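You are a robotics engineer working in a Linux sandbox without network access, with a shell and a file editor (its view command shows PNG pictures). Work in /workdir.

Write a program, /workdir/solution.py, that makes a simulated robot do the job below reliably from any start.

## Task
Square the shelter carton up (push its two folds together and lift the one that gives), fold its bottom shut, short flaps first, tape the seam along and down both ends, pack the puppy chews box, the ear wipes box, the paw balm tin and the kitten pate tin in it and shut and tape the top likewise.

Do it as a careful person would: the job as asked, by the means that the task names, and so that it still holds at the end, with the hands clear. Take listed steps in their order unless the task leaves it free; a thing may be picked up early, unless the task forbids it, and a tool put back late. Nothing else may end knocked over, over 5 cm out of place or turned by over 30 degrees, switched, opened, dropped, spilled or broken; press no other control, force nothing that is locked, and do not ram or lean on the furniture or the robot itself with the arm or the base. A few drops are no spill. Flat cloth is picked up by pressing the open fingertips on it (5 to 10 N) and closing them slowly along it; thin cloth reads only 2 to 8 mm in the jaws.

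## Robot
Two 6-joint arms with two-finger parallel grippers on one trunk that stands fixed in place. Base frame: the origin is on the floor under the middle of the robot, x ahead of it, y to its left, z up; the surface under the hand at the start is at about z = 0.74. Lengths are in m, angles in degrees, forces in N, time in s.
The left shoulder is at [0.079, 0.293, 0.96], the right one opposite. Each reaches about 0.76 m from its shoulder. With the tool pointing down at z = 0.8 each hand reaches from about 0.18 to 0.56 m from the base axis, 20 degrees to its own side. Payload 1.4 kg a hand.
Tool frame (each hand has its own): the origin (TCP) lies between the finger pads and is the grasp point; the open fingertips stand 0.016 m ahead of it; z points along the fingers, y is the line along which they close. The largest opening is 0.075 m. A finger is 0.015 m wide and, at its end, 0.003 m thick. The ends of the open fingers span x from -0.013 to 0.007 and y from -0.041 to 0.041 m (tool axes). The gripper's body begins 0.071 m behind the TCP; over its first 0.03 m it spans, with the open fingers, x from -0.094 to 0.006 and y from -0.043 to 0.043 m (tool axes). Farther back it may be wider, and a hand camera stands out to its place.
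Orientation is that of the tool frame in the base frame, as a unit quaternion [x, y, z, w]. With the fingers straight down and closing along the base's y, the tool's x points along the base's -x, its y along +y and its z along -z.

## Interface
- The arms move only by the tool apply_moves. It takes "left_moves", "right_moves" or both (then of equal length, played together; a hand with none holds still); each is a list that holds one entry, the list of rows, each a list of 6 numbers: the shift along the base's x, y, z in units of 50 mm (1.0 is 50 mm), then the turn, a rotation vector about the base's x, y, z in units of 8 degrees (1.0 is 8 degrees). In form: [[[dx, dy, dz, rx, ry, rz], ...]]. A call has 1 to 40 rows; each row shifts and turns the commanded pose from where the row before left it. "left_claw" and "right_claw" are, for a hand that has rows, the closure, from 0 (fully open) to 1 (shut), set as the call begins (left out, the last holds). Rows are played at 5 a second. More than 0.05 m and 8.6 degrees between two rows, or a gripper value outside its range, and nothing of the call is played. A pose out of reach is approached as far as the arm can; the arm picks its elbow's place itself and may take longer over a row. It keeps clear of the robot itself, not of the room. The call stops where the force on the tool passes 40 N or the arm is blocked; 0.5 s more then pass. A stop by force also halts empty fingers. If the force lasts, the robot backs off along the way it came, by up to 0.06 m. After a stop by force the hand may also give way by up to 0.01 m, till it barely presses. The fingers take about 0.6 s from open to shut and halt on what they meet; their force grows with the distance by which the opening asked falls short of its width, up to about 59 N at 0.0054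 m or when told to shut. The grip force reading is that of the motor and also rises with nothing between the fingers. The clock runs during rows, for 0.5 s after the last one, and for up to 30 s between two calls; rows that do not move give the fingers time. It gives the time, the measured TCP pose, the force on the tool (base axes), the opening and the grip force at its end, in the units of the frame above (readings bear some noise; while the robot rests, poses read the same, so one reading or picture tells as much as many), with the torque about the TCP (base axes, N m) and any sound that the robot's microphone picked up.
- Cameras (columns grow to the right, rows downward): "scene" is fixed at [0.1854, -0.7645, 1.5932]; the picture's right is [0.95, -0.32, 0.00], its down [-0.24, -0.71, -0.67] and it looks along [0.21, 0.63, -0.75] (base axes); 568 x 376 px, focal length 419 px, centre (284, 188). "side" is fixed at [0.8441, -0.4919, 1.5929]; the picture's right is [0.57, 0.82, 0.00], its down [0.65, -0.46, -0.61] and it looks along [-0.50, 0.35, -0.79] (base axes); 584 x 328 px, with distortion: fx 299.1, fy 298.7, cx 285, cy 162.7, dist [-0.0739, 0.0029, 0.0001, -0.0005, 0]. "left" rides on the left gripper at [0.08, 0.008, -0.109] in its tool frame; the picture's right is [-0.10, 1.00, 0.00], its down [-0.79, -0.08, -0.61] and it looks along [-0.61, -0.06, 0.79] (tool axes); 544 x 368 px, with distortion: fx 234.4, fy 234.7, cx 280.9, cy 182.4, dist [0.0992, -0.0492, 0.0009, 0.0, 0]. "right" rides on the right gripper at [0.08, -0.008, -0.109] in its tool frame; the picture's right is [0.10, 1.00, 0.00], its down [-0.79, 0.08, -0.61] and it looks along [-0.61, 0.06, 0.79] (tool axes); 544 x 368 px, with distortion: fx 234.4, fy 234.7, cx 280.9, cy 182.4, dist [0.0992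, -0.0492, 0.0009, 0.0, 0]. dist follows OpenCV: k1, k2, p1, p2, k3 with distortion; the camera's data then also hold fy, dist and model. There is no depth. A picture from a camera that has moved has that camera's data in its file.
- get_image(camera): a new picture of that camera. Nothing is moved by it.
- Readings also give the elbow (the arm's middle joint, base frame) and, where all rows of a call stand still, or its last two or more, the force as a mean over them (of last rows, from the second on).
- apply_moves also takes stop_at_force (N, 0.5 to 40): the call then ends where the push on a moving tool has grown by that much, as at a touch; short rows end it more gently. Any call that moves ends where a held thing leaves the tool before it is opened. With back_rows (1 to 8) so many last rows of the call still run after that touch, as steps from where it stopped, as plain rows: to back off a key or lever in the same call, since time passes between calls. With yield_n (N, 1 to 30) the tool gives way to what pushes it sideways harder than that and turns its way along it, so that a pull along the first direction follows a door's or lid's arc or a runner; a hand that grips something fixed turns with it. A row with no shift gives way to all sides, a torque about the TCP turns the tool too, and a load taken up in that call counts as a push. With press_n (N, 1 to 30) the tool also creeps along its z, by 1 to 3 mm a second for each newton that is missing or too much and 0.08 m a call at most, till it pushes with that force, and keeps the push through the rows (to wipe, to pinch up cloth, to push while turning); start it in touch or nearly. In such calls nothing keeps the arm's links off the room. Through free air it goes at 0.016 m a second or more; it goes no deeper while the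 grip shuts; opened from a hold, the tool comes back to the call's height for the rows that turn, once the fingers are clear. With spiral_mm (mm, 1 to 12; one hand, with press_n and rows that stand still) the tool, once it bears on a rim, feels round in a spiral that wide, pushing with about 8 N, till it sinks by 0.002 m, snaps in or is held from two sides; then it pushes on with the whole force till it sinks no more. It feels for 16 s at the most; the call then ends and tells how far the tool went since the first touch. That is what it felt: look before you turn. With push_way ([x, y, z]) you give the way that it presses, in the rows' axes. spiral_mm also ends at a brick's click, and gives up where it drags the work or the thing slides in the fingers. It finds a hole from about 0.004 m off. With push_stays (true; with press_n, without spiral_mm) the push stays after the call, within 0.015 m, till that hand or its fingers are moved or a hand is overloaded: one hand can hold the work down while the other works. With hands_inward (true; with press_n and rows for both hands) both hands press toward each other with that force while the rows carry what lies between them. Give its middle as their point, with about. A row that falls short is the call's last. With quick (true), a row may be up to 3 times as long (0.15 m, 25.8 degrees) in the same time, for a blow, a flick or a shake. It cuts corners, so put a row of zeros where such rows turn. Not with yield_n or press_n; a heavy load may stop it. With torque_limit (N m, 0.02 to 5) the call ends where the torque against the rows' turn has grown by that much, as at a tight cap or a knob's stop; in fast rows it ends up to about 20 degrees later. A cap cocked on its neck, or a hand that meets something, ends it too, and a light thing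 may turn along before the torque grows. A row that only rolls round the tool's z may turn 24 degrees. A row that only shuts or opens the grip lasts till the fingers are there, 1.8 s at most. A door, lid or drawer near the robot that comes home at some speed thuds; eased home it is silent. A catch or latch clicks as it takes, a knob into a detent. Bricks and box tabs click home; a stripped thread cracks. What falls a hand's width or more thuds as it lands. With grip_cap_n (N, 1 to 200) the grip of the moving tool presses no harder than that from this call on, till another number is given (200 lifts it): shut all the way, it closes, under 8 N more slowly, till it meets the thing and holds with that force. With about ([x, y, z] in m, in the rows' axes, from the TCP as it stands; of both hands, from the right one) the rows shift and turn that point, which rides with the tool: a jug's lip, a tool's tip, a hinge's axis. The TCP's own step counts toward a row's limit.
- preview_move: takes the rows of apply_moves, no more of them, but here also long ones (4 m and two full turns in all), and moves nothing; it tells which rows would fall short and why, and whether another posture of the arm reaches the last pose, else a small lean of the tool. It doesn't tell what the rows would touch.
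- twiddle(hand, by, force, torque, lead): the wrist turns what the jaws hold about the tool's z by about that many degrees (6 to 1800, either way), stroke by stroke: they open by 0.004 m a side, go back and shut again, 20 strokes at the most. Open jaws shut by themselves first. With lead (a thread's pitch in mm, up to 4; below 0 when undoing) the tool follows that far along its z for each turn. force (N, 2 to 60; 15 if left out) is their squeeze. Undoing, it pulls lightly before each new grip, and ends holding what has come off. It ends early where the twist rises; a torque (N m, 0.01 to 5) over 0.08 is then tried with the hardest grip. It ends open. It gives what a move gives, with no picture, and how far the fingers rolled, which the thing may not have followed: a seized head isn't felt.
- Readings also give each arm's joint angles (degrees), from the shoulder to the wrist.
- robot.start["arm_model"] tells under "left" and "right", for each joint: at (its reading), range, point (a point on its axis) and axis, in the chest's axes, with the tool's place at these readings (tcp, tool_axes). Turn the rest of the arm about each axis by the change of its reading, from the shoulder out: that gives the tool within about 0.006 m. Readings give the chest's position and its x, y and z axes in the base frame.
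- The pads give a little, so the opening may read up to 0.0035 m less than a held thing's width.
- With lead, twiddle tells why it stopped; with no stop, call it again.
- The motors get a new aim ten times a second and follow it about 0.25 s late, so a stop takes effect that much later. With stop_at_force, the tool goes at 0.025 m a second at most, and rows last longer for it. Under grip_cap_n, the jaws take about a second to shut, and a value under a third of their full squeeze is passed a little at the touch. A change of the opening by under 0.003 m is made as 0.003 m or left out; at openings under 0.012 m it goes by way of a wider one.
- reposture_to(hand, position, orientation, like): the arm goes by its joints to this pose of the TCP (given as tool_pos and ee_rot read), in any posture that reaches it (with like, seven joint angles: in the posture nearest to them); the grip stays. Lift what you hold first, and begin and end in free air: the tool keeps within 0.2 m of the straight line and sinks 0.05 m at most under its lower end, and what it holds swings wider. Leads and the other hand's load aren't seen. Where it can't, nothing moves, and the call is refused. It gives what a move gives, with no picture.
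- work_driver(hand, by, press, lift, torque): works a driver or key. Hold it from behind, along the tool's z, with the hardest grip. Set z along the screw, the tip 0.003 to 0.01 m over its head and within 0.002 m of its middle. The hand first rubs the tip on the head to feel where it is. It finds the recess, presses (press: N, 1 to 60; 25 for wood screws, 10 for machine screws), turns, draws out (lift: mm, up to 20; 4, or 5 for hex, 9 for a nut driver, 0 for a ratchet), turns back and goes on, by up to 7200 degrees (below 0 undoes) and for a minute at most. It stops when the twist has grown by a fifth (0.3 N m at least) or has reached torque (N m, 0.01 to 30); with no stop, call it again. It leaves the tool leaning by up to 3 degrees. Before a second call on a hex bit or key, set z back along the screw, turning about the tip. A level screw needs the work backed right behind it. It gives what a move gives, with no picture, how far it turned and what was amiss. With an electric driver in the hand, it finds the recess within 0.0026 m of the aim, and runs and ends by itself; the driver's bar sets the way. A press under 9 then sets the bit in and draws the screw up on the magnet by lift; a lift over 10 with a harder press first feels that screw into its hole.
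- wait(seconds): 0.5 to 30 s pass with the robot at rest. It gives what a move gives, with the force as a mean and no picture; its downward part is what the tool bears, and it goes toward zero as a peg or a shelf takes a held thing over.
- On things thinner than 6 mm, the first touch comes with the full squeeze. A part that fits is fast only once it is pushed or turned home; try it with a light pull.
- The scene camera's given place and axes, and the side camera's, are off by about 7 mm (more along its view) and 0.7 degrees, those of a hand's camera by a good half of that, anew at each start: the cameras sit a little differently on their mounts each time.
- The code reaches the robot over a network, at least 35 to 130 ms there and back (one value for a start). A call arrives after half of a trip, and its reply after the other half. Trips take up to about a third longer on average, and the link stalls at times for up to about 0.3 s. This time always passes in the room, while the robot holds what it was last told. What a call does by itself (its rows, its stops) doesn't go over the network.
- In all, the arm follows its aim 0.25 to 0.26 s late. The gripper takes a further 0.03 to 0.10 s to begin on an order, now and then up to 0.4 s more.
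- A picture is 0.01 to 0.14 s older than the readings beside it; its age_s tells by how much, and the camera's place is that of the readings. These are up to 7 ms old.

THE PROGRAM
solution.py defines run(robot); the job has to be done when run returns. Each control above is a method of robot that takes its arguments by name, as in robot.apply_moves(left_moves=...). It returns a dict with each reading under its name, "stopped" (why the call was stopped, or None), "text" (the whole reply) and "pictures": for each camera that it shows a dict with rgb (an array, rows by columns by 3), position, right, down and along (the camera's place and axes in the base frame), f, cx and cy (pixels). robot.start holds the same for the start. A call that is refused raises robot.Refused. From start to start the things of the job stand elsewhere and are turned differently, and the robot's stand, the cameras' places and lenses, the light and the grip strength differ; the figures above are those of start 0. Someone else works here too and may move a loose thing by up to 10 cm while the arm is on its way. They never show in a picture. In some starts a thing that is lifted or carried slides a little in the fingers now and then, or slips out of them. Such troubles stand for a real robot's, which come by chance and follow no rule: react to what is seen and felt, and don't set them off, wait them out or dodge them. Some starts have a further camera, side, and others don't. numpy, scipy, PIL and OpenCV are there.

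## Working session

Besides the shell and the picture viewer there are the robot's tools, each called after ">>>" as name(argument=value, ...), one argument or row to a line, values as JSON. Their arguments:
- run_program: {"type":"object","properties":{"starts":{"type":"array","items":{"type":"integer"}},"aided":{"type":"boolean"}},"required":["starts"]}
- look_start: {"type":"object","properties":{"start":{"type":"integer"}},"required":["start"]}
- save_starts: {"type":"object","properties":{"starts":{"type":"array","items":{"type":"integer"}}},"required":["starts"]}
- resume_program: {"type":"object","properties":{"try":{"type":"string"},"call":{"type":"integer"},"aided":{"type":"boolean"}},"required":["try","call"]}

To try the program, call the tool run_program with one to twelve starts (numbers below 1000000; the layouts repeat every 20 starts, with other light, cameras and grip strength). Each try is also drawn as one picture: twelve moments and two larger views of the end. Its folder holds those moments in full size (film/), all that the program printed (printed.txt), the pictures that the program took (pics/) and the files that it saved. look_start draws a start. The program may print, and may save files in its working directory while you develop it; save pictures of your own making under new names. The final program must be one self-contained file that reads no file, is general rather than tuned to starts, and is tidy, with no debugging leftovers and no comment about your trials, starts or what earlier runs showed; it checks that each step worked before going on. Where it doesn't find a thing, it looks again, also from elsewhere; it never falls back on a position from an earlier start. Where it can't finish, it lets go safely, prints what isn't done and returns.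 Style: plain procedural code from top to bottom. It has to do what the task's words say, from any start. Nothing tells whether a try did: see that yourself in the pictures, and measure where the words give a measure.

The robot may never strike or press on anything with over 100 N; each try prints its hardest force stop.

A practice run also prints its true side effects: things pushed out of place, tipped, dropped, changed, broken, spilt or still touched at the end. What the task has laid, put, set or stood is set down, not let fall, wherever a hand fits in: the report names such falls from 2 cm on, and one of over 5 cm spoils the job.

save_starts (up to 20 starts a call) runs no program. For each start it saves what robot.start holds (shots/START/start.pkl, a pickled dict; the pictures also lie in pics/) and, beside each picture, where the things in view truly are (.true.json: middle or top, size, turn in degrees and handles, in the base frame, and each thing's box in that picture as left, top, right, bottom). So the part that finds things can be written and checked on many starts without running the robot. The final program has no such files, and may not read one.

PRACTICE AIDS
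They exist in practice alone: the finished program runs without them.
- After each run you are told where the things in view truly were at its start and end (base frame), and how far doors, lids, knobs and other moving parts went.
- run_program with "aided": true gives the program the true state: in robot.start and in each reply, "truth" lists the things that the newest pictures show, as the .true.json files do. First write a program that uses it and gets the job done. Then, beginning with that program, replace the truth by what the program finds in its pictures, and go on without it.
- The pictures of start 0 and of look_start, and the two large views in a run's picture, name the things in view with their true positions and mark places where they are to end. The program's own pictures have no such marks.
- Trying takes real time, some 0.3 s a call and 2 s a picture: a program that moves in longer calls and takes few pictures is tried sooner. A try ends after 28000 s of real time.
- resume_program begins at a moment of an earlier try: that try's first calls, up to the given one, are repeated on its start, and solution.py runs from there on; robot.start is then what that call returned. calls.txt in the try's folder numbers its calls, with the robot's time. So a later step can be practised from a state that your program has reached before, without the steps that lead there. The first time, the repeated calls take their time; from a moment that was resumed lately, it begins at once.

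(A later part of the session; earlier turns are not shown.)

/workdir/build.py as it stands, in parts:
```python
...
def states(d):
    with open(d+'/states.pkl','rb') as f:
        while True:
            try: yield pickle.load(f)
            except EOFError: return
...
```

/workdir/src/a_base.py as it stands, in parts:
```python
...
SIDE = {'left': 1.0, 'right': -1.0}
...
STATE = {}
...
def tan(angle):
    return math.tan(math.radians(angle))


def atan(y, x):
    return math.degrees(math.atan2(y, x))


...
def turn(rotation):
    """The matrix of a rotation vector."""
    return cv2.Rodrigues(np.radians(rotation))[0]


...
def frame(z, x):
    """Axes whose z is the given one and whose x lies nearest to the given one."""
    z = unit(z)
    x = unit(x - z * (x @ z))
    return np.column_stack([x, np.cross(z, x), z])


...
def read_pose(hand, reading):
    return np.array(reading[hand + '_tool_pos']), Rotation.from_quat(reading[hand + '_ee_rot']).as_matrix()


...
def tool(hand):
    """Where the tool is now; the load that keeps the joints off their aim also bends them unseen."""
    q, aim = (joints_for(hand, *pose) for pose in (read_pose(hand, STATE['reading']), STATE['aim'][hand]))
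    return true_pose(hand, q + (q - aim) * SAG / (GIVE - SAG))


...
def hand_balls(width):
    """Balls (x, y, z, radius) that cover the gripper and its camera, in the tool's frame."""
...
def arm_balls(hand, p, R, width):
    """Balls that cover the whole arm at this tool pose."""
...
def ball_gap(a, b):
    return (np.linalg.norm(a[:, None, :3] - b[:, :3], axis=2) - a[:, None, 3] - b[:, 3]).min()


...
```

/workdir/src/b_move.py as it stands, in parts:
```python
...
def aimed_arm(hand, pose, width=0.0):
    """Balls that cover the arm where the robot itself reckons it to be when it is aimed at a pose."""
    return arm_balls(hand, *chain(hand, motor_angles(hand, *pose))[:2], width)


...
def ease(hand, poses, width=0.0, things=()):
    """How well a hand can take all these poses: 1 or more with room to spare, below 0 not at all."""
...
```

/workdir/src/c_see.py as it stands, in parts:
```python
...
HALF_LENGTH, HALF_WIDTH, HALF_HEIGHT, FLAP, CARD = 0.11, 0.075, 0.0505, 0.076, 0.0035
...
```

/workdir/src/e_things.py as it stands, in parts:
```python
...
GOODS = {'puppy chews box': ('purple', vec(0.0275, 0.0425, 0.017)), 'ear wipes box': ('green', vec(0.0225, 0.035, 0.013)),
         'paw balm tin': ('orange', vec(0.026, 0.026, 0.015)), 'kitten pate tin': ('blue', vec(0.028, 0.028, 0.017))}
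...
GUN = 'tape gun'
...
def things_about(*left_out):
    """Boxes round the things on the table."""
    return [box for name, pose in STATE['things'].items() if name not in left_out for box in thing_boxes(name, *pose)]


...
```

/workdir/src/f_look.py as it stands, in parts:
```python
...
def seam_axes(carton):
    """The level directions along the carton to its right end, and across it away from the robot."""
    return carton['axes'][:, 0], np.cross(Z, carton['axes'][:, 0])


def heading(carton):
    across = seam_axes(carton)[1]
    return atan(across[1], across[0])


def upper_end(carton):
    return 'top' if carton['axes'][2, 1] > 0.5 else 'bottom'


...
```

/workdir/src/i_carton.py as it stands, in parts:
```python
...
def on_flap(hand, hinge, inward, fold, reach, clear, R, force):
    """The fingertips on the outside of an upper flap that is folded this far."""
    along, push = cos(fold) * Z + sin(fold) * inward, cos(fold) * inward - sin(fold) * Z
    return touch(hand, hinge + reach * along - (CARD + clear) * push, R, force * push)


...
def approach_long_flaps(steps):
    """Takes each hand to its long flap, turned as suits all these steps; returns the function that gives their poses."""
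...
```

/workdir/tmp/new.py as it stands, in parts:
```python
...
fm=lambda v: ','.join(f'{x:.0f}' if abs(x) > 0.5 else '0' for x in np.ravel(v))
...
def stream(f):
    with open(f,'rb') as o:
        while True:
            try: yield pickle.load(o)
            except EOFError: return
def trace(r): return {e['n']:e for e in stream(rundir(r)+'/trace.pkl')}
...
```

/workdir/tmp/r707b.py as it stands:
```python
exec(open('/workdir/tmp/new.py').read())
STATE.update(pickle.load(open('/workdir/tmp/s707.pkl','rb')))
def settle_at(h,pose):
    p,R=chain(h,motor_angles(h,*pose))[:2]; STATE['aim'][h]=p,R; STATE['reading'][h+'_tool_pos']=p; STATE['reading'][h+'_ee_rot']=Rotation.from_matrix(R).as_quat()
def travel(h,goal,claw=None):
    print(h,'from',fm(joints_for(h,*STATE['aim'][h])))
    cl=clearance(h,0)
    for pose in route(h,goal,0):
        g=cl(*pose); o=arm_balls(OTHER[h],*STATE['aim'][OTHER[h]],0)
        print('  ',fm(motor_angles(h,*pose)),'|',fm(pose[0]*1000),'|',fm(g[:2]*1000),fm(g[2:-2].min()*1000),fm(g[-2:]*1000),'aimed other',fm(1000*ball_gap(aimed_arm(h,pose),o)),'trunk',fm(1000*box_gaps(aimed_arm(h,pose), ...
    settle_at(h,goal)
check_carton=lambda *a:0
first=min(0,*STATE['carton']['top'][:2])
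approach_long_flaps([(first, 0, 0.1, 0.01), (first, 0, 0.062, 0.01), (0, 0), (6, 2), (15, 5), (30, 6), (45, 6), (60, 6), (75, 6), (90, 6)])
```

```bash
cd /workdir && cat >> tmp/r707b.py <<'E'
a,b=(arm_balls(h,*STATE['aim'][h],0) for h in SIDE)
d=np.linalg.norm(a[:,None,:3]-b[:,:3],axis=2)-a[:,None,3]-b[:,3]
for k in np.argsort(d.ravel())[:5]:
    i,j=np.unravel_index(k,d.shape); print(i,j,fm(a[i]*1000),fm(b[j]*1000),fm(d[i,j]*1000))
print(len(a),len(hand_balls(0.0)))
A=np.array([*seam_axes(STATE['carton']),Z])
for h in SIDE: z=A@tool(h)[1][:,2]; print(h,z/-z[2],atan(z[0],-z[2]))
E
python3 tmp/r707b.py | tail -8; cat > tmp/gap.py <<'E'
"""smallest gap between the arms (by readings) for each caller, over dev runs"""
exec(open('/workdir/tmp/new.py').read())
import re,collections
out=collections.defaultdict(list)
for d in sorted(glob.glob('/workdir/runs/*/trace.pkl')):
    name=d.split('/')[-2]
    if int(name[:3])<75: continue
    who={int(m[1]):m[2] for m in re.finditer(r'^(\d+) (\w+)',open(d[:-9]+'log.txt').read(),re.M)}
    best={}
    for e in stream(d):
        r=e['r']; g=ball_gap(*(arm_balls(h,*read_pose(h,r),r[h+'_gripper_width']) for h in SIDE)); w=who.get(e['n'],'?')
        if w=='travel': w+='>'+next((who[n] for n in range(e['n'],e['n']+4) if who.get(n,'travel')!='travel'),'')
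        if g<best.get(w,(9,))[0]: best[w]=(g,name,e['n'])
        for k,v in r.items():
            if 'out of reach' in k and 'other arm' in str(v): print('STOP',name,e['n'],w,fm(g*1000))
    for w,b in best.items(): out[w].append(b)
for w,l in out.items():
    l.sort()
    if l[0][0]<0.02: print(w,len(l),'pct',fm(np.percentile([x[0] for x in l],[0,5,25,50,100])*1000),[(x[1],x[2]) for x in l[:2]])
E
python3 tmp/gap.py
```

```text
7 43 186,-301,1038,20 157,-299,1033,42 -32
7 44 186,-301,1038,20 195,-299,1069,43 -31
6 44 201,-282,1043,8 195,-299,1069,43 -19
5 44 214,-267,1047,8 195,-299,1069,43 -8
55 46 257,-226,1138,36 271,-298,1142,45 -8
56 42
left [ 0.9656  0.55   -1.    ] 43.99589024543132
right [-0.7265  0.55   -1.    ] -36.00017698763489
STOP 075_start37 132 travel> -4
travel> 120 pct -4,49,62,70,539 [('075_start37', 132), ('079_start48', 145)]
push_short_flaps 108 pct 16,20,31,34,168 [('078_start27', 217), ('091_start267', 143)]
push_long_flaps 105 pct -1,5,13,15,26 [('090_start227', 179), ('078_start27', 228)]
tape_left_half 83 pct 20,40,52,56,69 [('091_start248', 515), ('083_start68', 467)]
```

```bash
cd /workdir && sed -n '251,344p' src/i_carton.py && cat > tmp/r707c.py <<'E'
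exec(open('/workdir/tmp/new.py').read())
STATE.update(pickle.load(open('/workdir/tmp/s707.pkl','rb')))
carton=STATE['carton']; along,across=seam_axes(carton)
def poses(hand, fold, force, reach=0.062, clear=0.0, style=None):
    forward, slant, spin = style
    inward = SIDE[hand] * across
    R = frame(-Z + SIDE[hand] * tan(slant) * along + forward * across, -across)@turn(spin*Z)
    hinge = carton['middle'] - HALF_WIDTH * inward + HALF_HEIGHT * Z
    return on_flap(hand, hinge, inward, fold, reach, clear + np.interp(fold, (0, 60, 90), (0.014, 0.004, 0.001)), R, force)
first=-2
steps=[(first, 0, 0.1, 0.01), (first, 0, 0.062, 0.01), (0, 0), (6, 2), (15, 5), (30, 6), (45, 6), (60, 6), (75, 6), (90, 6)]
print('right',{s:round(ease('right',[poses('right',*st,style=s) for st in steps],things=things_about()),2) for s in itertools.product((.55,.4,.7),(36,44,52),(0,))})
for s in itertools.product((.55,.4,.25,.7),(36,44,52),(0,12,24)):
    e=ease('left',[poses('left',*st,style=s) for st in steps],things=things_about())
    if e>0: print(s,f'{e:.2f}',fm([1000*ball_gap(aimed_arm('left',poses('left',*st,style=s)),aimed_arm('right',poses('right',*st,style=(.55,36,0)))) for st in steps]))
E
python3 tmp/r707c.py
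```

```text
def carrying_ease(start, place, yaw, rolled=0):
    """How well the carton can be carried to this place and heading, clear of what stands round it and of the table's edge."""
    rims = np.vstack([mark_points(panels(carton), MARKS[::3]) for carton, _ in carrying_stages(start, place, yaw, rolled)[2:]])
    clear = min(box_gaps(np.column_stack([rims, np.zeros(len(rims))]), boxes(STATE['room'][1], *TRUNK, *things_about())).min(),
                ((rims[rims[:, 2] < TABLE + 0.003] - STATE['edge']) @ STATE['inward']).min(initial=1) + 0.02 * (not rolled))
    return min(clear / 0.01, min(clamp_styles(start, place, yaw, rolled).values())[0]) if clear > 0 else -1


def carry_toward(place, yaw):
    """Carries the carton to a place and heading, or as far round as the hands get in one go."""
    carton = STATE['carton']
    goals = [(place + x * X, yaw + rest * (heading(carton) - yaw)) for rest in (0, 0.4, 0.65, 0.8) for x in (0, 0.012, -0.012)]
    carry(*choose(goals, lambda goal: 2 * carrying_ease(carton, *goal), 'turn the carton'))


def tip_over():
    """Tips the carton a quarter turn away from the robot; if need be it is first put where the hands can do that."""
    before, bench = STATE['carton']['axes'][2], STATE['bench']
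    goals = [(bench + x * X, yaw, rolled) for x in (0, 0.018, 0.036) for rolled in (24, 34) for yaw in (0, 7, -8, -16)]
    starts = [(bench + vec(x, y, 0), yaw) for x, y in ((0, 0), (0.015, 0), (-0.02, 0), (0, 0.03)) for yaw in (-3, 2, 7, -10)]

    def from_there(start):
        there = on_its_way(STATE['carton'], *start, 0, 1)
        return max(carrying_ease(STATE['carton'], *start), 0.2) * any(carrying_ease(there, *goal) > 0.55 for goal in goals)

    for spare in (0.5, 0.3, 0, 0, 0, 0, 0):
        if STATE['carton']['shear'] < 62 and before[2] > 0.5:
            square_up()
        try:
            carry(*choose(goals, lambda goal: (carrying_ease(STATE['carton'], *goal) - spare) / (1 - spare), 'tip the carton'))
        except NoPosture:
            with contextlib.suppress(NoPosture):
                carry_toward(*choose(starts, from_there, 'tip the carton'))
        if STATE['carton']['axes'][2] @ before < 0.5:
            return
    raise Failed('the carton could not be turned')


def stands_at(place, yaw):
    return np.linalg.norm((STATE['carton']['middle'] - place)[:2]) < 0.02 and abs(wrap(heading(STATE['carton']) - yaw)) < 4


def stand_at(place, yaw):
    """Brings the carton to a place and heading, if need be in several carries."""
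    for _ in range(6):
        if stands_at(place, yaw):
            return
        carry_toward(place, yaw)
    raise Failed('the carton could not be turned')


# ---------------------------------------------------------------- folding the flaps

def on_flap(hand, hinge, inward, fold, reach, clear, R, force):
    """The fingertips on the outside of an upper flap that is folded this far."""
    along, push = cos(fold) * Z + sin(fold) * inward, cos(fold) * inward - sin(fold) * Z
    return touch(hand, hinge + reach * along - (CARD + clear) * push, R, force * push)


def with_flaps(carton, long=None, short=None):
    flaps = carton[upper_end(carton)]
    return carton | {upper_end(carton): np.r_[flaps[:2] if long is None else [long] * 2, flaps[2:] if short is None else [short] * 2]}


def push_short_flaps(deepest, seconds):
    """Pushes both short flaps in at once, unless they catch, and holds them far down for a while, so that they spring back to about level.

    The push begins with the side of the fingers, which does not slide on the card."""
    carton = STATE['carton']
    along, across = seam_axes(carton)
    outward = carton['axes'] @ [sin(carton['shear']), 0, -cos(carton['shear'])]

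    def poses(hand, fold, force, clear=0.0, style=None):
        forward, last_roll = style or styles[hand]
        tilt, roll = np.interp(fold, (110, 135, 165), (37, 30, 12)), np.interp(fold, (30, 75), (65, last_roll))
        inward = SIDE[hand] * outward
        R = frame(-cos(tilt) * Z + sin(tilt) * inward + forward * across, -cos(roll) * inward - sin(roll) * across)
        hinge = carton['middle'] - SIDE[hand] * HALF_LENGTH * along + (HALF_HEIGHT - CARD) * Z + (0.08 * forward - 0.024) * across * min(1, fold / 75)
        return on_flap(hand, hinge, inward, fold, 0.055, clear + np.interp(fold, (0, 60, 90, 150), (0.005, 0.001, 0.002, 0.006)), R, force)

    push = [(0, 0), (5, 1.5)] + [(fold, 3.5) for fold in range(15, deepest, 15)] + [(deepest, 4)]
    walls = things_about() + carton_boxes()[:6]
    styles = {hand: choose(itertools.product((0.15, 0.3, 0.0, 0.45, -0.15, 0.6), (27, 11, 42)),
                           lambda style: ease(hand, [poses(hand, fold, force, style=style) for fold, force in push[::-2] + [(0, 0)]], things=walls),
                           'fold the short flaps') for hand in SIDE}
    approach(poses, 0, 0, 0.03)
    if not together(poses, push[:4], step=0.008) or (fingertip('right') - fingertip('left')) @ along > 2 * HALF_LENGTH - 0.005:
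        together(poses, [(0, 0), (0, 0, 0.02)], step=0.012)
        return carton
    through = together(poses, push[4:], step=0.008, pause=5 * seconds)
    together(poses, [(fold, 0) for fold in (135, 110, 90, 70, 50, 20)], step=0.012)
    return with_flaps(carton, short=85.0 if through else 45.0)


right {(0.55, 36, 0): np.float64(2.44), (0.55, 44, 0): np.float64(0.69), (0.55, 52, 0): np.float64(-1.51), (0.4, 36, 0): np.float64(-0.51), (0.4, 44, 0): np.float64(-1.37), (0.4, 52, 0): np.float64(-2.18), (0.7, 36, 0): np.float64(4.13), (0.7, 44, 0): np.float64(2.72), (0.7, 52, 0): np.float64(0.43)}
(0.55, 36, 0) 0.39 -38,-28,-13,-1,20,33,31,21,19,23
(0.55, 44, 0) 2.31 -33,-17,-3,11,31,43,35,24,23,27
(0.55, 44, 12) 3.68 -36,-8,5,17,31,40,32,22,21,24
(0.55, 44, 24) 2.93 -26,-15,-3,8,26,39,31,21,19,23
(0.55, 52, 0) 2.47 -32,-13,1,15,35,51,36,27,25,29
(0.55, 52, 12) 3.87 -27,1,12,25,35,49,35,25,24,27
(0.55, 52, 24) 3.36 -14,13,27,36,32,47,34,24,23,26
(0.4, 36, 0) 1.10 -42,-18,-2,13,24,35,26,18,17,21
(0.4, 44, 0) 2.52 -37,-16,-1,14,30,44,30,21,21,24
(0.4, 44, 12) 3.68 -28,-7,6,20,30,41,28,19,19,23
(0.4, 44, 24) 3.22 -19,-6,9,22,26,36,26,18,17,21
(0.4, 52, 0) 2.63 -22,-9,6,20,34,50,33,24,23,27
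(0.4, 52, 12) 3.85 -18,4,17,29,34,48,31,23,22,25
(0.4, 52, 24) 3.83 -6,20,31,33,32,44,31,22,21,25
(0.25, 36, 0) 1.40 -49,-12,-1,12,23,34,21,14,14,18
(0.25, 44, 0) 2.73 -34,-10,6,20,29,41,26,18,18,22
(0.25, 44, 12) 3.63 -18,-2,13,27,29,35,23,16,16,20
(0.25, 44, 24) 3.35 -7,6,24,25,25,29,21,15,14,19
(0.25, 52, 0) 2.78 -16,0,15,28,34,45,30,21,21,25
(0.25, 52, 12) 3.81 -6,10,24,33,34,43,28,20,19,23
(0.25, 52, 24) 3.79 5,25,38,31,31,39,27,19,19,23
(0.7, 44, 0) 2.09 -33,-17,-2,10,30,41,38,26,25,28
(0.7, 44, 12) 3.34 -35,-23,-8,4,25,39,36,25,22,26
(0.7, 44, 24) 2.49 -27,-31,-15,-2,16,38,34,24,21,24
(0.7, 52, 0) 2.30 -39,-13,-1,13,36,50,39,29,27,30
(0.7, 52, 12) 3.80 -33,1,11,23,36,48,38,27,26,29
(0.7, 52, 24) 2.88 -18,1,15,26,33,46,38,26,24,28
```

```bash
cd /workdir && sed -n '42,56p;160,250p' src/i_carton.py && cat > tmp/gap2.py <<'E'
exec(open('/workdir/tmp/new.py').read())
approach=lambda *a:0
rows=[]
for d in sorted(glob.glob('/workdir/runs/*/states.pkl')):
    name=d.split('/')[-2]
    if int(name[:3])<78: continue
    for n,k,st in stream(d):
        if k in (7,17):
            STATE.clear(); STATE.update(lies={n:FLAT for n in (*GOODS,GUN)}); STATE.update(st); c=st['carton']; first=min(0,*c[upper_end(c)][:2])
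            steps=[(first, 0, 0.1, 0.01), (first, 0, 0.062, 0.01), (0, 0), (6, 2), (15, 5), (30, 6), (45, 6), (60, 6), (75, 6), (90, 6)]
            poses=approach_long_flaps(steps)
            g=[1000*ball_gap(*(aimed_arm(h,poses(h,*s)) for h in SIDE)) for s in steps+[(10,0,0.1)]]
            rows.append((min(g),f"{name} {k} bench {fm(st['bench'][:2]*1000)} at {fm(c['middle'][:2]*1000)} y{heading(c):.0f} gaps {fm(g)}"))
rows.sort()
for r in rows[:16]+rows[20::20]: print(r[1])
print(len(rows))
E
python3 tmp/gap2.py
```

```text
def choose_bench():
    """Chooses where on the table the carton is squared up, and where it is folded, taped and packed."""
    edge, inward = STATE['edge'], STATE['inward']
    place = vec(0.41, -0.17, TABLE)
    depth = (place - edge) @ inward
    STATE['bench'] = bench = place + (np.clip(depth, 0.115, 0.215 - 0.1 * abs(inward[1])) - depth) * inward
    slew = np.interp(bench[0], (0.35, 0.39, 0.44, 0.49), (31, 37, 40, 41))
    shut = dict(STATE['carton'], shear=90.0, bottom=np.full(4, 90.0), top=np.full(4, 90.0))
    stands = [(bench + vec(x, y, 0), slew + yaw) for yaw in (0, -4) for x in (0, 0.015, -0.015) for y in (-0.015, -0.04)]
    STATE['taping stand'] = choose(stands, lambda stand: taping_ease(on_its_way(shut, *stand, 90, 1)), 'tape the carton')
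    changes = sorted(itertools.product((0, -2, 2, -4, -6), range(12), (0, -1, 1, -2, -3, -4, -5)), key=lambda change: np.abs(change) @ (1, 1, 2))
    flats = (on_its_way(STATE['carton'], bench + vec(x, y - 5, 0) / 100, 4 * yaw - 4, 0, 1) for x, y, yaw in changes)
    STATE['flat place'] = choose(flats, pushing_ease, 'push the folds')


            return
    raise Failed('the carton does not open')


def on_its_way(carton, place, yaw, tip, share, lift=0.0):
    """The carton after this share of a carry to a place and heading, in which it is tipped away from the robot."""
    swing = turn(share * wrap(yaw - heading(carton)) * Z) @ turn(-share * tip * carton['axes'][:, 0])
    return grounded(dict(carton, middle=carton['middle'] + share * (place - carton['middle']), axes=swing @ carton['axes']), lift)


def clamping(hand, carton, style, turned, gap, force=0):
    """The side of the shut fingertips against an end wall, level with the carton's centre of mass or higher by rise.

    On a sheared carton the two hands press a little off that line, which squares it."""
    (climb, slew), rise, slant, pitch = style
    along, across = seam_axes(carton)
    inward, pitch = SIDE[hand] * along, pitch + turned
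    R = frame((sin(pitch) * across + cos(pitch) * Z) * cos(slant) + inward * sin(slant), cos(pitch) * across - sin(pitch) * Z)
    flaps = cos(carton['top'][FRONT]) - cos(carton['bottom'][FRONT])
    point = carton['middle'] + carton['axes'] @ [0, 0.011 * flaps, 0.0004 * SIDE[hand] * (carton['shear'] - 90)]
    point = point + (rise + np.interp(gap, (0.008, 0.025), (0, climb))) * Z - inward * (HALF_LENGTH + CARD + gap + 0.003 * cos(slant))
    return touch(hand, point, turn(slew * Z) @ R, force * (inward + 0.05 * Z))


def squared(carton):
    return dict(carton, shear=max(carton['shear'], 85))


def carrying_stages(carton, place, yaw, rolled):
    """The carton's poses in a carry, each with how far the hands have pitched by then.

    With rolled it is tipped a quarter turn: once its flaps have passed the trunk it is drawn nearer,
    set on its edge that many degrees early, and rolled down from there."""
    tip, stages = 90 if rolled else 0, []
    end = on_its_way(carton, place, yaw, tip, 1)
    nearer = -sin(rolled) * (end['middle'][2] - TABLE + 0.02) * seam_axes(end)[1]
    for share in np.linspace(0, 1, 9):
        lifted = on_its_way(carton, place, yaw, tip - rolled, share, 0.02 if tip else 0.004)
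        stages.append((shifted(lifted, max(0, 2 * share - 1) ** 1.3 * nearer), share * (tip - rolled)))
    return stages + [(on_its_way(stages[-1][0], place, yaw, rolled, share, -0.002), tip - rolled) for share in ((0, 0.5, 1) if tip else [0])]


def clamp_styles(start, place, yaw, rolled):
    """For each hand the score and style of its best hold for a carry; where room is short it comes from above, and askew."""
    stages = carrying_stages(squared(start), place, yaw, rolled)
    stages = [(carton, turned, things_about() + carton_boxes(carton)) for carton, turned in ((squared(start), 0), stages[-1], *stages[8:0:-2])]
    merits = {(0, 0): 1.0} | ({} if rolled else {(0.06, 0): 0.45, (0.06, -15): 0.3})

    def score(hand, style):
        worst = merits[style[0]]
        for carton, turned, things in stages:
            poses = [clamping(hand, carton, style, turned, *press) for press in ((0, CLAMP), (0, 0), (0.025, 0), (0.008, 0))]
            worst = min(worst, 1.3 * freedom(hand, poses[0]), ease(hand, poses[1:], things=things))
            if worst < 0:
                break
        return worst

    best, rises = {}, sorted({0 if rolled else max(0, TABLE + height - start['middle'][2]) for height in (0.062, 0.072)})
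    pitches = sorted(range(90, 195, 4), key=lambda pitch: abs(pitch - (125 if rolled else 155)))
    for hand in SIDE:
        for style in itertools.product(merits, rises, (34, 38, 30, 25), pitches):
            best[hand] = max(best.get(hand, (-np.inf,)), (score(hand, style), style))
            if best[hand][0] >= merits[style[0]]:
                break
    return best


def carry(place, yaw, rolled=0):
    """Takes the carton between the fingertips of both hands and sets it down at a place and heading.

    If the arms are held up on the way, they put it back; if it slides out, they part at once."""
    start = STATE['carton']
    styles = clamp_styles(start, place, yaw, rolled)
    if min(styles.values())[0] < 0.1:
        raise NoPosture('no posture to carry the carton')
    stages = carrying_stages(start, place, yaw, rolled)

    def poses(hand, carton, *step):
        return clamping(hand, carton, styles[hand][1], *step)

    approach(poses, grounded(start, 0.01), 0, 0.025)
    together(poses, [(start, 0, 0.008), (start, 0, 0), (start, 0, 0, CLAMP)], step=0.007)
    guesses, passed, returning = [grounded(squared(stages[-1][0])), start], [(start, 0)], False
    while stages and np.linalg.norm(fingertip('right') - fingertip('left')) > 2 * HALF_LENGTH - 0.006:
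        passed.append(stages.pop(0))
        if not together(poses, [(*passed[-1], 0, CLAMP)], step=0.008, swing=5) and not returning:
            stages, returning = passed[-2::-1], True
    together(poses, [(*passed[-1], gap) for gap in (0, 0.008, 0.025)], step=0.009)
    look_at_carton(*sorted(guesses, key=lambda guess: np.linalg.norm(guess['axes'] - passed[-1][0]['axes'])))


078_start27 7 bench 493,-173 at 487,-175 y3 gaps 50,47,27,12,9,29,15,5,6,9,9
090_start227 7 bench 487,-174 at 483,-175 y3 gaps 60,54,28,13,8,29,15,5,5,9,10
091_start267 17 bench 484,-174 at 477,-176 y1 gaps 56,54,37,22,17,31,17,6,6,10,19
091_start267 7 bench 484,-174 at 480,-179 y3 gaps 58,56,38,23,18,31,18,7,6,10,20
079_start47 17 bench 483,-173 at 467,-172 y0 gaps 54,53,38,23,17,31,18,7,7,10,20
082_start67 7 bench 488,-174 at 479,-175 y5 gaps 53,50,30,13,8,29,17,8,7,11,10
079_start27 17 bench 484,-174 at 480,-176 y1 gaps 54,53,38,24,19,33,19,8,7,11,21
083_start67 7 bench 488,-174 at 478,-175 y6 gaps 52,50,31,14,8,29,18,9,8,12,10
090_start227 17 bench 487,-174 at 484,-174 y2 gaps 54,54,39,24,18,31,19,8,8,12,21
079_start27 7 bench 484,-174 at 483,-175 y3 gaps 55,54,40,25,20,33,20,9,8,12,22
078_start27 17 bench 493,-173 at 485,-172 y2 gaps 54,53,39,24,19,33,20,8,9,12,21
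082_start67 17 bench 488,-174 at 475,-172 y0 gaps 55,54,39,24,18,32,20,9,9,13,21
079_start47 7 bench 483,-173 at 474,-170 y4 gaps 61,58,40,25,19,30,21,10,9,13,21
083_start67 17 bench 488,-174 at 473,-172 y2 gaps 56,55,41,25,18,31,21,10,9,14,21
107_start608 17 bench 348,-172 at 342,-185 y0 gaps 55,54,44,37,36,36,22,15,16,20,36
091_start248 17 bench 348,-172 at 346,-173 y-0 gaps 55,54,44,37,36,36,22,15,16,19,36
091_start208 17 bench 345,-173 at 342,-170 y-1 gaps 57,56,44,36,35,37,23,17,17,20,35
090_start249 7 bench 438,-168 at 436,-168 y-2 gaps 65,64,54,48,46,41,25,19,18,21,47
078_start61 7 bench 376,-141 at 372,-134 y-4 gaps 65,63,50,41,40,45,29,20,19,22,39
082_start55 17 bench 410,-170 at 411,-166 y-0 gaps 65,65,55,48,45,45,27,20,20,23,47
082_start49 17 bench 439,-168 at 438,-164 y-1 gaps 65,65,55,48,47,42,27,21,21,24,48
083_start51 7 bench 410,-170 at 404,-168 y-1 gaps 67,67,58,52,50,45,29,22,22,26,52
096_start422 7 bench 381,-169 at 374,-160 y3 gaps 64,63,52,44,41,47,30,23,23,26,44
092_start412 17 bench 445,-172 at 448,-167 y-0 gaps 70,69,59,52,47,47,31,25,26,28,50
092_start404 7 bench 410,-170 at 406,-167 y1 gaps 67,67,58,52,50,46,32,26,27,29,51
187
```

```bash
cd /workdir && cat > tmp/gap3.py <<'E'
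exec(open('/workdir/tmp/new.py').read())
rows=[]
for d in sorted(glob.glob('/workdir/runs/*/states.pkl')):
    name=d.split('/')[-2]
    if int(name[:3])<70: continue
    for n,k,st in stream(d):
        if k in (6,7,12,13,14,15,16,17):
            c=st['carton']; e=(c['middle']-st['bench'])[:2]*1000
            rows.append((max(np.linalg.norm(e),2.5*abs(heading(c))),f"{name} {k} off {fm(e)} y{heading(c):.0f}"))
rows.sort(reverse=True)
print('; '.join(r[1] for r in rows[:30])); print(len(rows),np.percentile([r[0] for r in rows],[50,90,97]))
E
python3 tmp/gap3.py; python3 - <<'E'
import cv2,glob,numpy as np
fs=sorted(glob.glob('/workdir/runs/108_start707/pics/*_scene.png'))
fs=[f for f in fs if int(f.split('/')[-1][:3])>255][:12]
ims=[]
for f in fs:
    im=cv2.imread(f)[90:330,110:390].copy(); cv2.putText(im,f.split('/')[-1][:3],(5,20),0,.7,(0,255,255),2); ims.append(im)
cv2.imwrite('/workdir/tmp/m.png',np.vstack([np.hstack(ims[i:i+4]) for i in range(0,12,4)]))
E
```

```text
077_start41 16 off 4,18 y-17; 076_start41 16 off 4,18 y-17; 076_start41 15 off 4,18 y-17; 076_start41 14 off 4,18 y-17; 107_start608 13 off 15,-1 y-17; 107_start608 12 off 15,-1 y-17; 096_start426 6 off 15,2 y-17; 102_start528 13 off 16,0 y-17; 100_start528 13 off 16,0 y-17; 100_start528 12 off 16,0 y-17; 091_start241 7 off -1,1 y-17; 091_start241 6 off 0,1 y-17; 090_start248 13 off 19,2 y-16; 090_start248 12 off 19,2 y-16; 096_start426 7 off 14,1 y-16; 078_start61 17 off 11,27 y-16; 079_start46 6 off 40,2 y-4; 076_start41 12 off 1,1 y-16; 076_start41 13 off 0,2 y-16; 071_start6 6 off 19,2 y-16; 083_start66 6 off 17,3 y-16; 071_start6 7 off 17,5 y-15; 078_start61 13 off 2,7 y-15; 078_start61 12 off 2,7 y-15; 107_start621 7 off -4,3 y-15; 107_start621 6 off 0,3 y-15; 083_start66 7 off 15,5 y-15; 079_start46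 7 off 37,4 y-4; 075_start41 6 off 1,3 y-14; 075_start41 7 off 1,4 y-14
873 [ 4.3735 15.7943 37.808 ]
```

View /workdir/tmp/m.png

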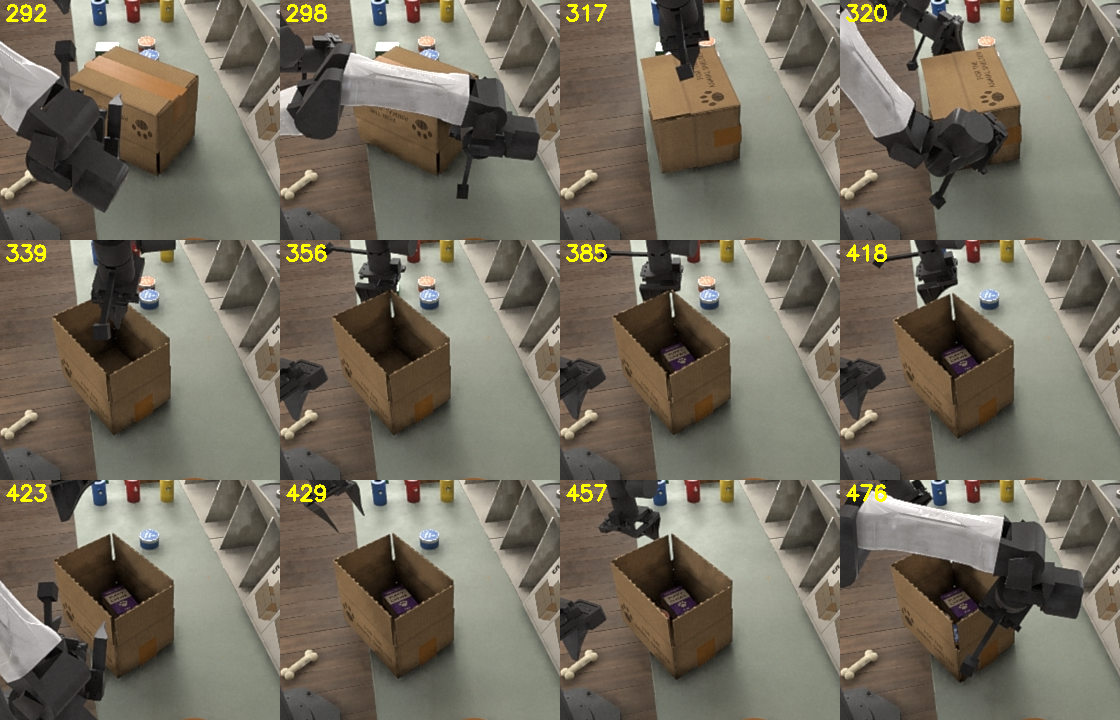

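```bash
cd /workdir && ls runs/108_start707/pics/*.png | xargs -n1 basename | awk -F_ '$1>=285 && $1<=350' | tr '\n' ' '; awk '$1>=255 && $1<=320 {printf "%s:%s%s ", $1, $2, ($4=="get_image"?"P":"")}' runs/108_start707/calls.txt
```

```text
289_right.png 291_left.png 292_scene.png 294_right.png 298_scene.png 314_right.png 316_left.png 317_scene.png 320_scene.png 336_left.png 338_right.png 339_scene.png 342_right.png 345_left.png 347_left.png 255:533.9P 256:534.0P 257:537.3 258:537.4P 259:542.0 260:543.7 261:552.0 262:552.0P 263:554.7 264:556.0 265:557.4 266:558.9 267:560.1 268:561.4 269:562.4 270:563.4 271:564.7 272:565.9 273:567.1 274:568.5 275:570.0 276:572.3 277:575.9 278:576.0P 279:578.5 280:578.5P 281:578.6P 282:582.9 283:586.4 284:586.5P 285:589.3 286:590.6 287:591.6 288:592.6 289:593.6 290:594.7 291:595.8 292:596.8 293:598.0 294:599.0 295:600.2 296:601.5 297:602.7 298:604.7 299:606.1 300:606.2P 301:610.0 302:610.1P 303:610.2P 304:616.0 305:619.0 306:619.1P 307:626.2 308:629.7 309:629.8P 310:633.1 311:633.2P 312:634.8 313:638.2 314:639.6 315:642.5 316:644.0 317:645.5 318:646.5 319:647.6P 320:652.0 
```

```bash
cd /workdir && cat tmp/tq.py && python3 tmp/tq.py 108 700 701 702 703 704 705 && cp tmp/m.png tmp/m1.png && python3 tmp/tq.py 108 706 708 709 710 711 && cp tmp/m.png tmp/m2.png; cat src/j_tape.py
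```

```text
"""tq.py RUN [starts]: views of the tape after each taping pass, from pics/ (works for final builds)"""
import sys,glob,os,cv2,numpy as np,json
rows=[]
ds=[f'/workdir/runs/{sys.argv[1]}_start{s}' for s in sys.argv[2:]] or sorted(glob.glob(f'/workdir/runs/{sys.argv[1]}_*'))
for d in ds:
    fs=sorted(glob.glob(d+'/pics/*.png'),key=lambda f:int(os.path.basename(f).split('_')[0])); ns=[int(os.path.basename(f).split('_')[0]) for f in fs]; ims=[]
    cuts=[i+1 for i in range(1,len(fs)-1) if ns[i+1]-ns[i]>32 and fs[i].endswith('left.png')]
    for i in cuts:
        for f in [f for f in fs[i:] if f.endswith(('left.png','right.png'))][:3]:
            j=json.load(open(f[:-3]+'json')); im=cv2.imread(f); g=im.astype(float)+3; w=np.log(g[...,2]/g[...,0])
            best=None
            for x in np.arange(.33,.52,.03):
                q=np.array([x,-.19,.82 if i!=cuts[0] else .87])-j['position']; u,v=int(j['cx']+j['f']*(q@j['right'])/(q@j['along'])),int(j['cy']+j['f']*(q@j['down'])/(q@j['along']))
                s=-abs(u-j['cx'])-abs(v-110)
                if best is None or s>best[0]: best=s,u,v
            _,u,v=best; u=np.clip(u,125,400); v=np.clip(v,105,260); ims.append(im[v-105:v+105,u-125:u+125].copy())
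    if len(ims)>6: print(d,'passes',len(ims)//3); ims=[cv2.resize(np.hstack(ims),(1500,210))]
    else: ims+=[np.zeros((210,250,3),np.uint8)]*(6-len(ims))
    r=np.hstack(ims); cv2.putText(r,d.split('start')[1],(4,16),0,0.55,(0,255,255),1); rows.append(r)
im=np.vstack(rows); s=min(0.8,1100/len(im)); cv2.imwrite('/workdir/tmp/m.png',cv2.resize(im,None,fx=s,fy=s,interpolation=cv2.INTER_AREA))


# ---------------------------------------------------------------- taping

END = HALF_LENGTH + CARD
TAIL = 0.052
LEADER = np.array([(x, y, z) for x, y in ((0.103, -0.007), (0.131, -0.049)) for z in (0.008, 0.024)])
LEAN = 54
BEYOND = 0.0045  # The roller runs this much nearer to the robot than the readings tell.
READY = END + ROLLER_RADIUS + 0.03, -0.02, -5


def seam_point(carton, right, away, up):
    """A point given from the middle of the shut flaps' outer face."""
    along, across = seam_axes(carton)
    return carton['middle'] + right * along + away * across + (HALF_HEIGHT + CARD / 2 + up) * Z


def gun_at(carton, right, up, lean):
    """The gun's pose with its roller at a point of the seam and its handle leaning to the left.

    Low on the left wall it also cants away from the robot, which keeps the wrist off the trunk."""
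    along = seam_axes(carton)[0]
    ahead, back = sin(lean) * along - cos(lean) * Z, cos(lean) * along + sin(lean) * Z
    point = seam_point(carton, right, BEYOND, up)
    cant = np.interp(point[2] - TABLE, (0.055, 0.1), (8, 0)) * (right < 0)
    R = turn(-cant * along) @ np.column_stack([ahead, back, np.cross(ahead, back)])
    return point - R @ ROLLER, R


def rolling(carton, right, up, lean, leftward=0, down=0):
    return carrying_gun(*gun_at(carton, right, up, lean), -leftward * seam_axes(carton)[0] - down * Z)


def roller_error(right, up):
    """By how much the roller is to the right of a point of the seam, beyond it and above it."""
    p, R = gun_in_hand()
    return np.array([*seam_axes(STATE['carton']), Z]) @ (p + R @ ROLLER - seam_point(STATE['carton'], right, BEYOND, up))


def roll(steps, steadying=None, corrections=2):
    """Takes the roller through steps, making up what the soft arm leaves over in the directions in which the roller is free.

    Where the roller first presses on a face, it feels where that face is. The left hand may push against it meanwhile.
    Tells whether the roller got through; if it is caught or goes astray, it is lifted off."""
    carton, felt, trim = STATE['carton'], STATE['felt'], STATE['trim']
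    for right, up, lean, leftward, down in steps:
        pressed = np.array([leftward != 0, False, down > 1])
        for left_over in range(corrections, -1, -1):
            aimed = dict(carton, middle=carton['middle'] + (felt + trim) @ [*seam_axes(carton), Z])
            ways = {'right': [rolling(aimed, right, up, lean, leftward, down)]}
            move(ways | {'left': [steadying(0.6 * leftward)]} if steadying else ways, step=0.006)
            error = roller_error(right, up) - felt
            if np.abs(error).max() > 0.03:
                lift_gun(0.1)
                return False
            if not left_over or np.abs(error[~pressed]).max() < 0.0045:
                break
            trim[~pressed] = np.clip(trim - 0.8 * np.clip(error, -0.012, 0.012), -0.02, 0.02)[~pressed]
        first = pressed & (felt == 0)
        felt[first] = np.clip(error - 0.0025 * X, -0.008, (0.008, 0, 0.014))[first]
    return True


def gauge_gun():
    """Measures with the left camera, from both sides of the seam, how the gun sits in the fingers.

    The free edge of the tape that runs to the roller tells most about that, so it counts several times."""
    p, R = gun_in_hand()
    pics = [look_from('left', p, around(p, atan(-R[1, 1], -R[0, 1]) + aside, 25, 0.28), claw=0)[0] for aside in (-25, 25)]
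    pics = [located(dict(pic, held={hand: EMPTY for hand in SIDE})) for pic in pics]
    for count in (0, 4):
        pose, agree, _ = fit_parts(pics, coloured_parts(GUN) + count * [('amber', LEADER)], p, R, vec(0.006, 0.004, 0.015, 0.1, 3, 1))
        if agree > 60:
            p, R = pose
    place, axes = tool('right')
    STATE['gun grasp'] = R.T @ (place - p), R.T @ axes


def holding(carton, up, force=0, rightward=0):
    """The left hand with a finger on each long flap, near their left ends."""
    along = seam_axes(carton)[0]
    return touch('left', seam_point(carton, -0.085, 0, up), frame(-Z + tan(35) * along, -along), rightward * along - force * Z)


def hold_flaps():
    carton = STATE['carton']
    travel('left', holding(carton, 0.082), claw=0)
    move({'left': [holding(carton, 0.047), holding(carton, 0.03, 6)]}, step=0.01)
    for up, force, claw in ((0.017, 11, 0.25), (0.005, 13, 0.5), (0.0, 13, 0.6)):
        move({'left': [holding(carton, up, force)]}, step=0.005, claw=claw, grip_cap_n=200)
    STATE['carton'] = with_flaps(carton, 90.0, 90.0)


def last_edge():
    """The roller's steps to the left edge, round it without a load, and down the left wall."""
    r, lean = ROLLER_RADIUS, LEAN
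    return [(-0.07, r, lean - 20, 0, 7), (0.008 - END, r, lean - 12, 0, 7), (0.004 - END, r + 0.003, lean - 10, 0, 0),
            (-END - r - 0.008, r + 0.002, lean - 4, 0, 0), (-END - r - 0.008, -0.011, lean, 0, 0),
            (-END - r, -0.011, lean, -7, 0.5), (-END - r, -TAIL, lean, -7, 0.5)]


def bracing(carton, style, up, force=0, rightward=0):
    """The shut left hand on the far flap, where it steadies the carton while the gun passes."""
    right, away, bearing, tilt, spin = style
    lean = turn(bearing * Z) @ seam_axes(carton)[0]
    return touch('left', seam_point(carton, right, away, up), frame(tan(tilt) * lean - Z, -lean) @ turn(spin * Z),
                 rightward * seam_axes(carton)[0] - force * Z)


def brace_style(carton):
    """The score and style of the best way to steady the carton; the robot keeps a wide gap between its arms."""
    guns = np.vstack([placed(GUN_BALLS, *gun_at(carton, *step[:3])) for step in last_edge()])
    arms = np.vstack([aimed_arm('right', rolling(carton, *step), HANDLE_WIDTH) for step in last_edge()])
    walls = carton_boxes(carton)

    def score(style):
        pose = bracing(carton, style, 0.002)
        reach = min(ease('left', [pose, raised(pose, 0.03)], things=walls), freedom('left', bracing(carton, style, 0.002, 14)))
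        if reach < 0:
            return reach - 9
        apart = ball_gap(aimed_arm('left', bracing(carton, style, 0.002, 14)), arms)
        return min(reach, ball_gap(arm_balls('left', *pose, 0.0), guns) / 0.022, (apart - 0.048) / 0.015, 3.5 + np.dot(style, (5, -10, 0, -0.025, 0)))

    styles = itertools.product((-0.06, -0.03, 0.0), (0.048, 0.059), range(-78, 1, 10), (45, 52, 59, 66, 72), range(-90, 31, 20))
    return max((score(style), style) for style in styles)


def taping_ease(carton):
    """How well both hands can tape a carton that stands like this, clear of the boards behind it."""
    STATE['gun grasp'] = hand_on_gun(0 * Z, np.eye(3), 1)
    score = min(*(freedom('right', rolling(carton, *step), HANDLE_WIDTH) for step in [READY] + last_edge()),
                0.5 + box_gaps(placed(GUN_BALLS, *gun_at(carton, *READY)), boxes(*STATE['room'][1:])).min() / 0.02)
    return min(score, brace_style(carton)[0] / 1.1) if score > 0 else score


def tape_right_half():
    """Tapes up the right wall and on to the middle of the seam, while the left hand holds the flaps shut."""
    hold_flaps()
    carton, r = STATE['carton'], ROLLER_RADIUS
    STATE.update(felt=np.zeros(3), trim=np.zeros(3))
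    through = roll([(END + r + 0.012, -TAIL, -5, 0, 0), (END + r, -TAIL, -5, 7, 0), (END + r, -0.01, -5, 7, 0), (END + r + 0.003, -0.008, -5, 0, 0),
                    (END + r, r + 0.01, -5, 0, 0), (END - 0.014, r + 0.012, -5, 0, 0), (END - 0.014, r, -5, 0, 7), (0.05, r, 0, 0, 7), (0.0, r, 5, 0, 7)],
                   functools.partial(holding, carton, 0, 13))
    p, R = tool('left')
    move({'left': [(p + 0.003 * Z, R), (p + 0.02 * Z, R)]}, step=0.005)
    move({'left': [(p + 0.06 * Z - 0.08 * seam_axes(carton)[0], R)]})
    rest('left')
    return through


def tape_left_half():
    """Tapes the rest of the seam and down the left wall, while the left hand steadies the carton."""
    carton, beside = STATE['carton'], -END - ROLLER_RADIUS
    STATE['felt'][0] = 0
    if not roll(last_edge()[:1]):
        return
    brace = functools.partial(bracing, carton, brace_style(carton)[1])
    travel('left', brace(0.03), claw=1)
    move({'left': [brace(0.002), brace(0.002, 14)]}, step=0.008)
    steadying = functools.partial(brace, 0.002, 14)
    through = roll(last_edge()[1:3], steadying, corrections=0) and roll(last_edge()[3:] + [(beside - 0.012, -TAIL, LEAN, 0, 0)], steadying)
    move({'left': [brace(0.002), brace(0.04)]}, step=0.01)
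    rest('left')
    if through:
        move({'right': [rolling(carton, beside - 0.03, 0.06, LEAN), rolling(carton, -END, 0.09, 20)]}, step=0.025)


def lay_tape():
    take_gun(1)
    lift_gun(0.06)
    travel('right', rolling(STATE['carton'], *READY))
    check_carton()
    gauge_gun()
    if tape_right_half():
        tape_left_half()
    travel('right', carrying_gun(*raised(STATE['gun park'], 0.07)))
    lay_gun(*STATE['gun park'])


def bare_spots(carton):
    """How many points of the seam, and of the end walls below it, look like the card beside them."""
    along, wall = seam_axes(carton)[0], seam_point(carton, END, 0, -0.03)
    eyes = [eye for eye in around(wall, heading(carton) - 105, 40, 0.24) if unit(eye - wall) @ along > 0.42]
    pics, count = STATE['last look'] + look_from('right', wall, eyes, claw=0), 0
    spots = [(right, 0, Z) for right in np.linspace(-0.095, 0.095, 15)]
    spots += [(side * END, -down, side * along) for side in (1, -1) for down in (0.012, 0.022, 0.032, 0.042)]
    for right, up, normal in spots:
        points = np.array([seam_point(carton, right, away, up) for away in (-0.012, 0.012, -0.045, 0.045)])
        contrasts = [abs(sample(pic[channel], project(pic, points)).ravel() @ [0.5, 0.5, -0.5, -0.5]) for pic in pics for channel in ('warm', 'light')
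                     if unit(pic['eye'][0] - points[0]) @ normal > 0.3 and visible(pic, points).all()]
        count += max(contrasts, default=1) < 0.075
    return count


def is_shut(carton):
    return carton[upper_end(carton)][:2].min() > 75


def is_taped():
    """Whether the flaps have been pressed shut and stay so, with tape all along the seam."""
    if is_shut(STATE['carton']):
        look_at_carton(STATE['carton'], with_flaps(STATE['carton'], long=50.0))
    return is_shut(STATE['carton']) and bare_spots(STATE['carton']) < 2


def tape_seam():
    for _ in range(3):
        if is_taped():
            return
        stand_at(*STATE['taping stand'])
        lay_tape()
    if not is_taped():
        if not is_shut(STATE['carton']):
            raise Failed('the tape does not hold the flaps')
        print(f"The tape holds the {upper_end(STATE['carton'])} shut, but part of the seam still looks bare.")
```

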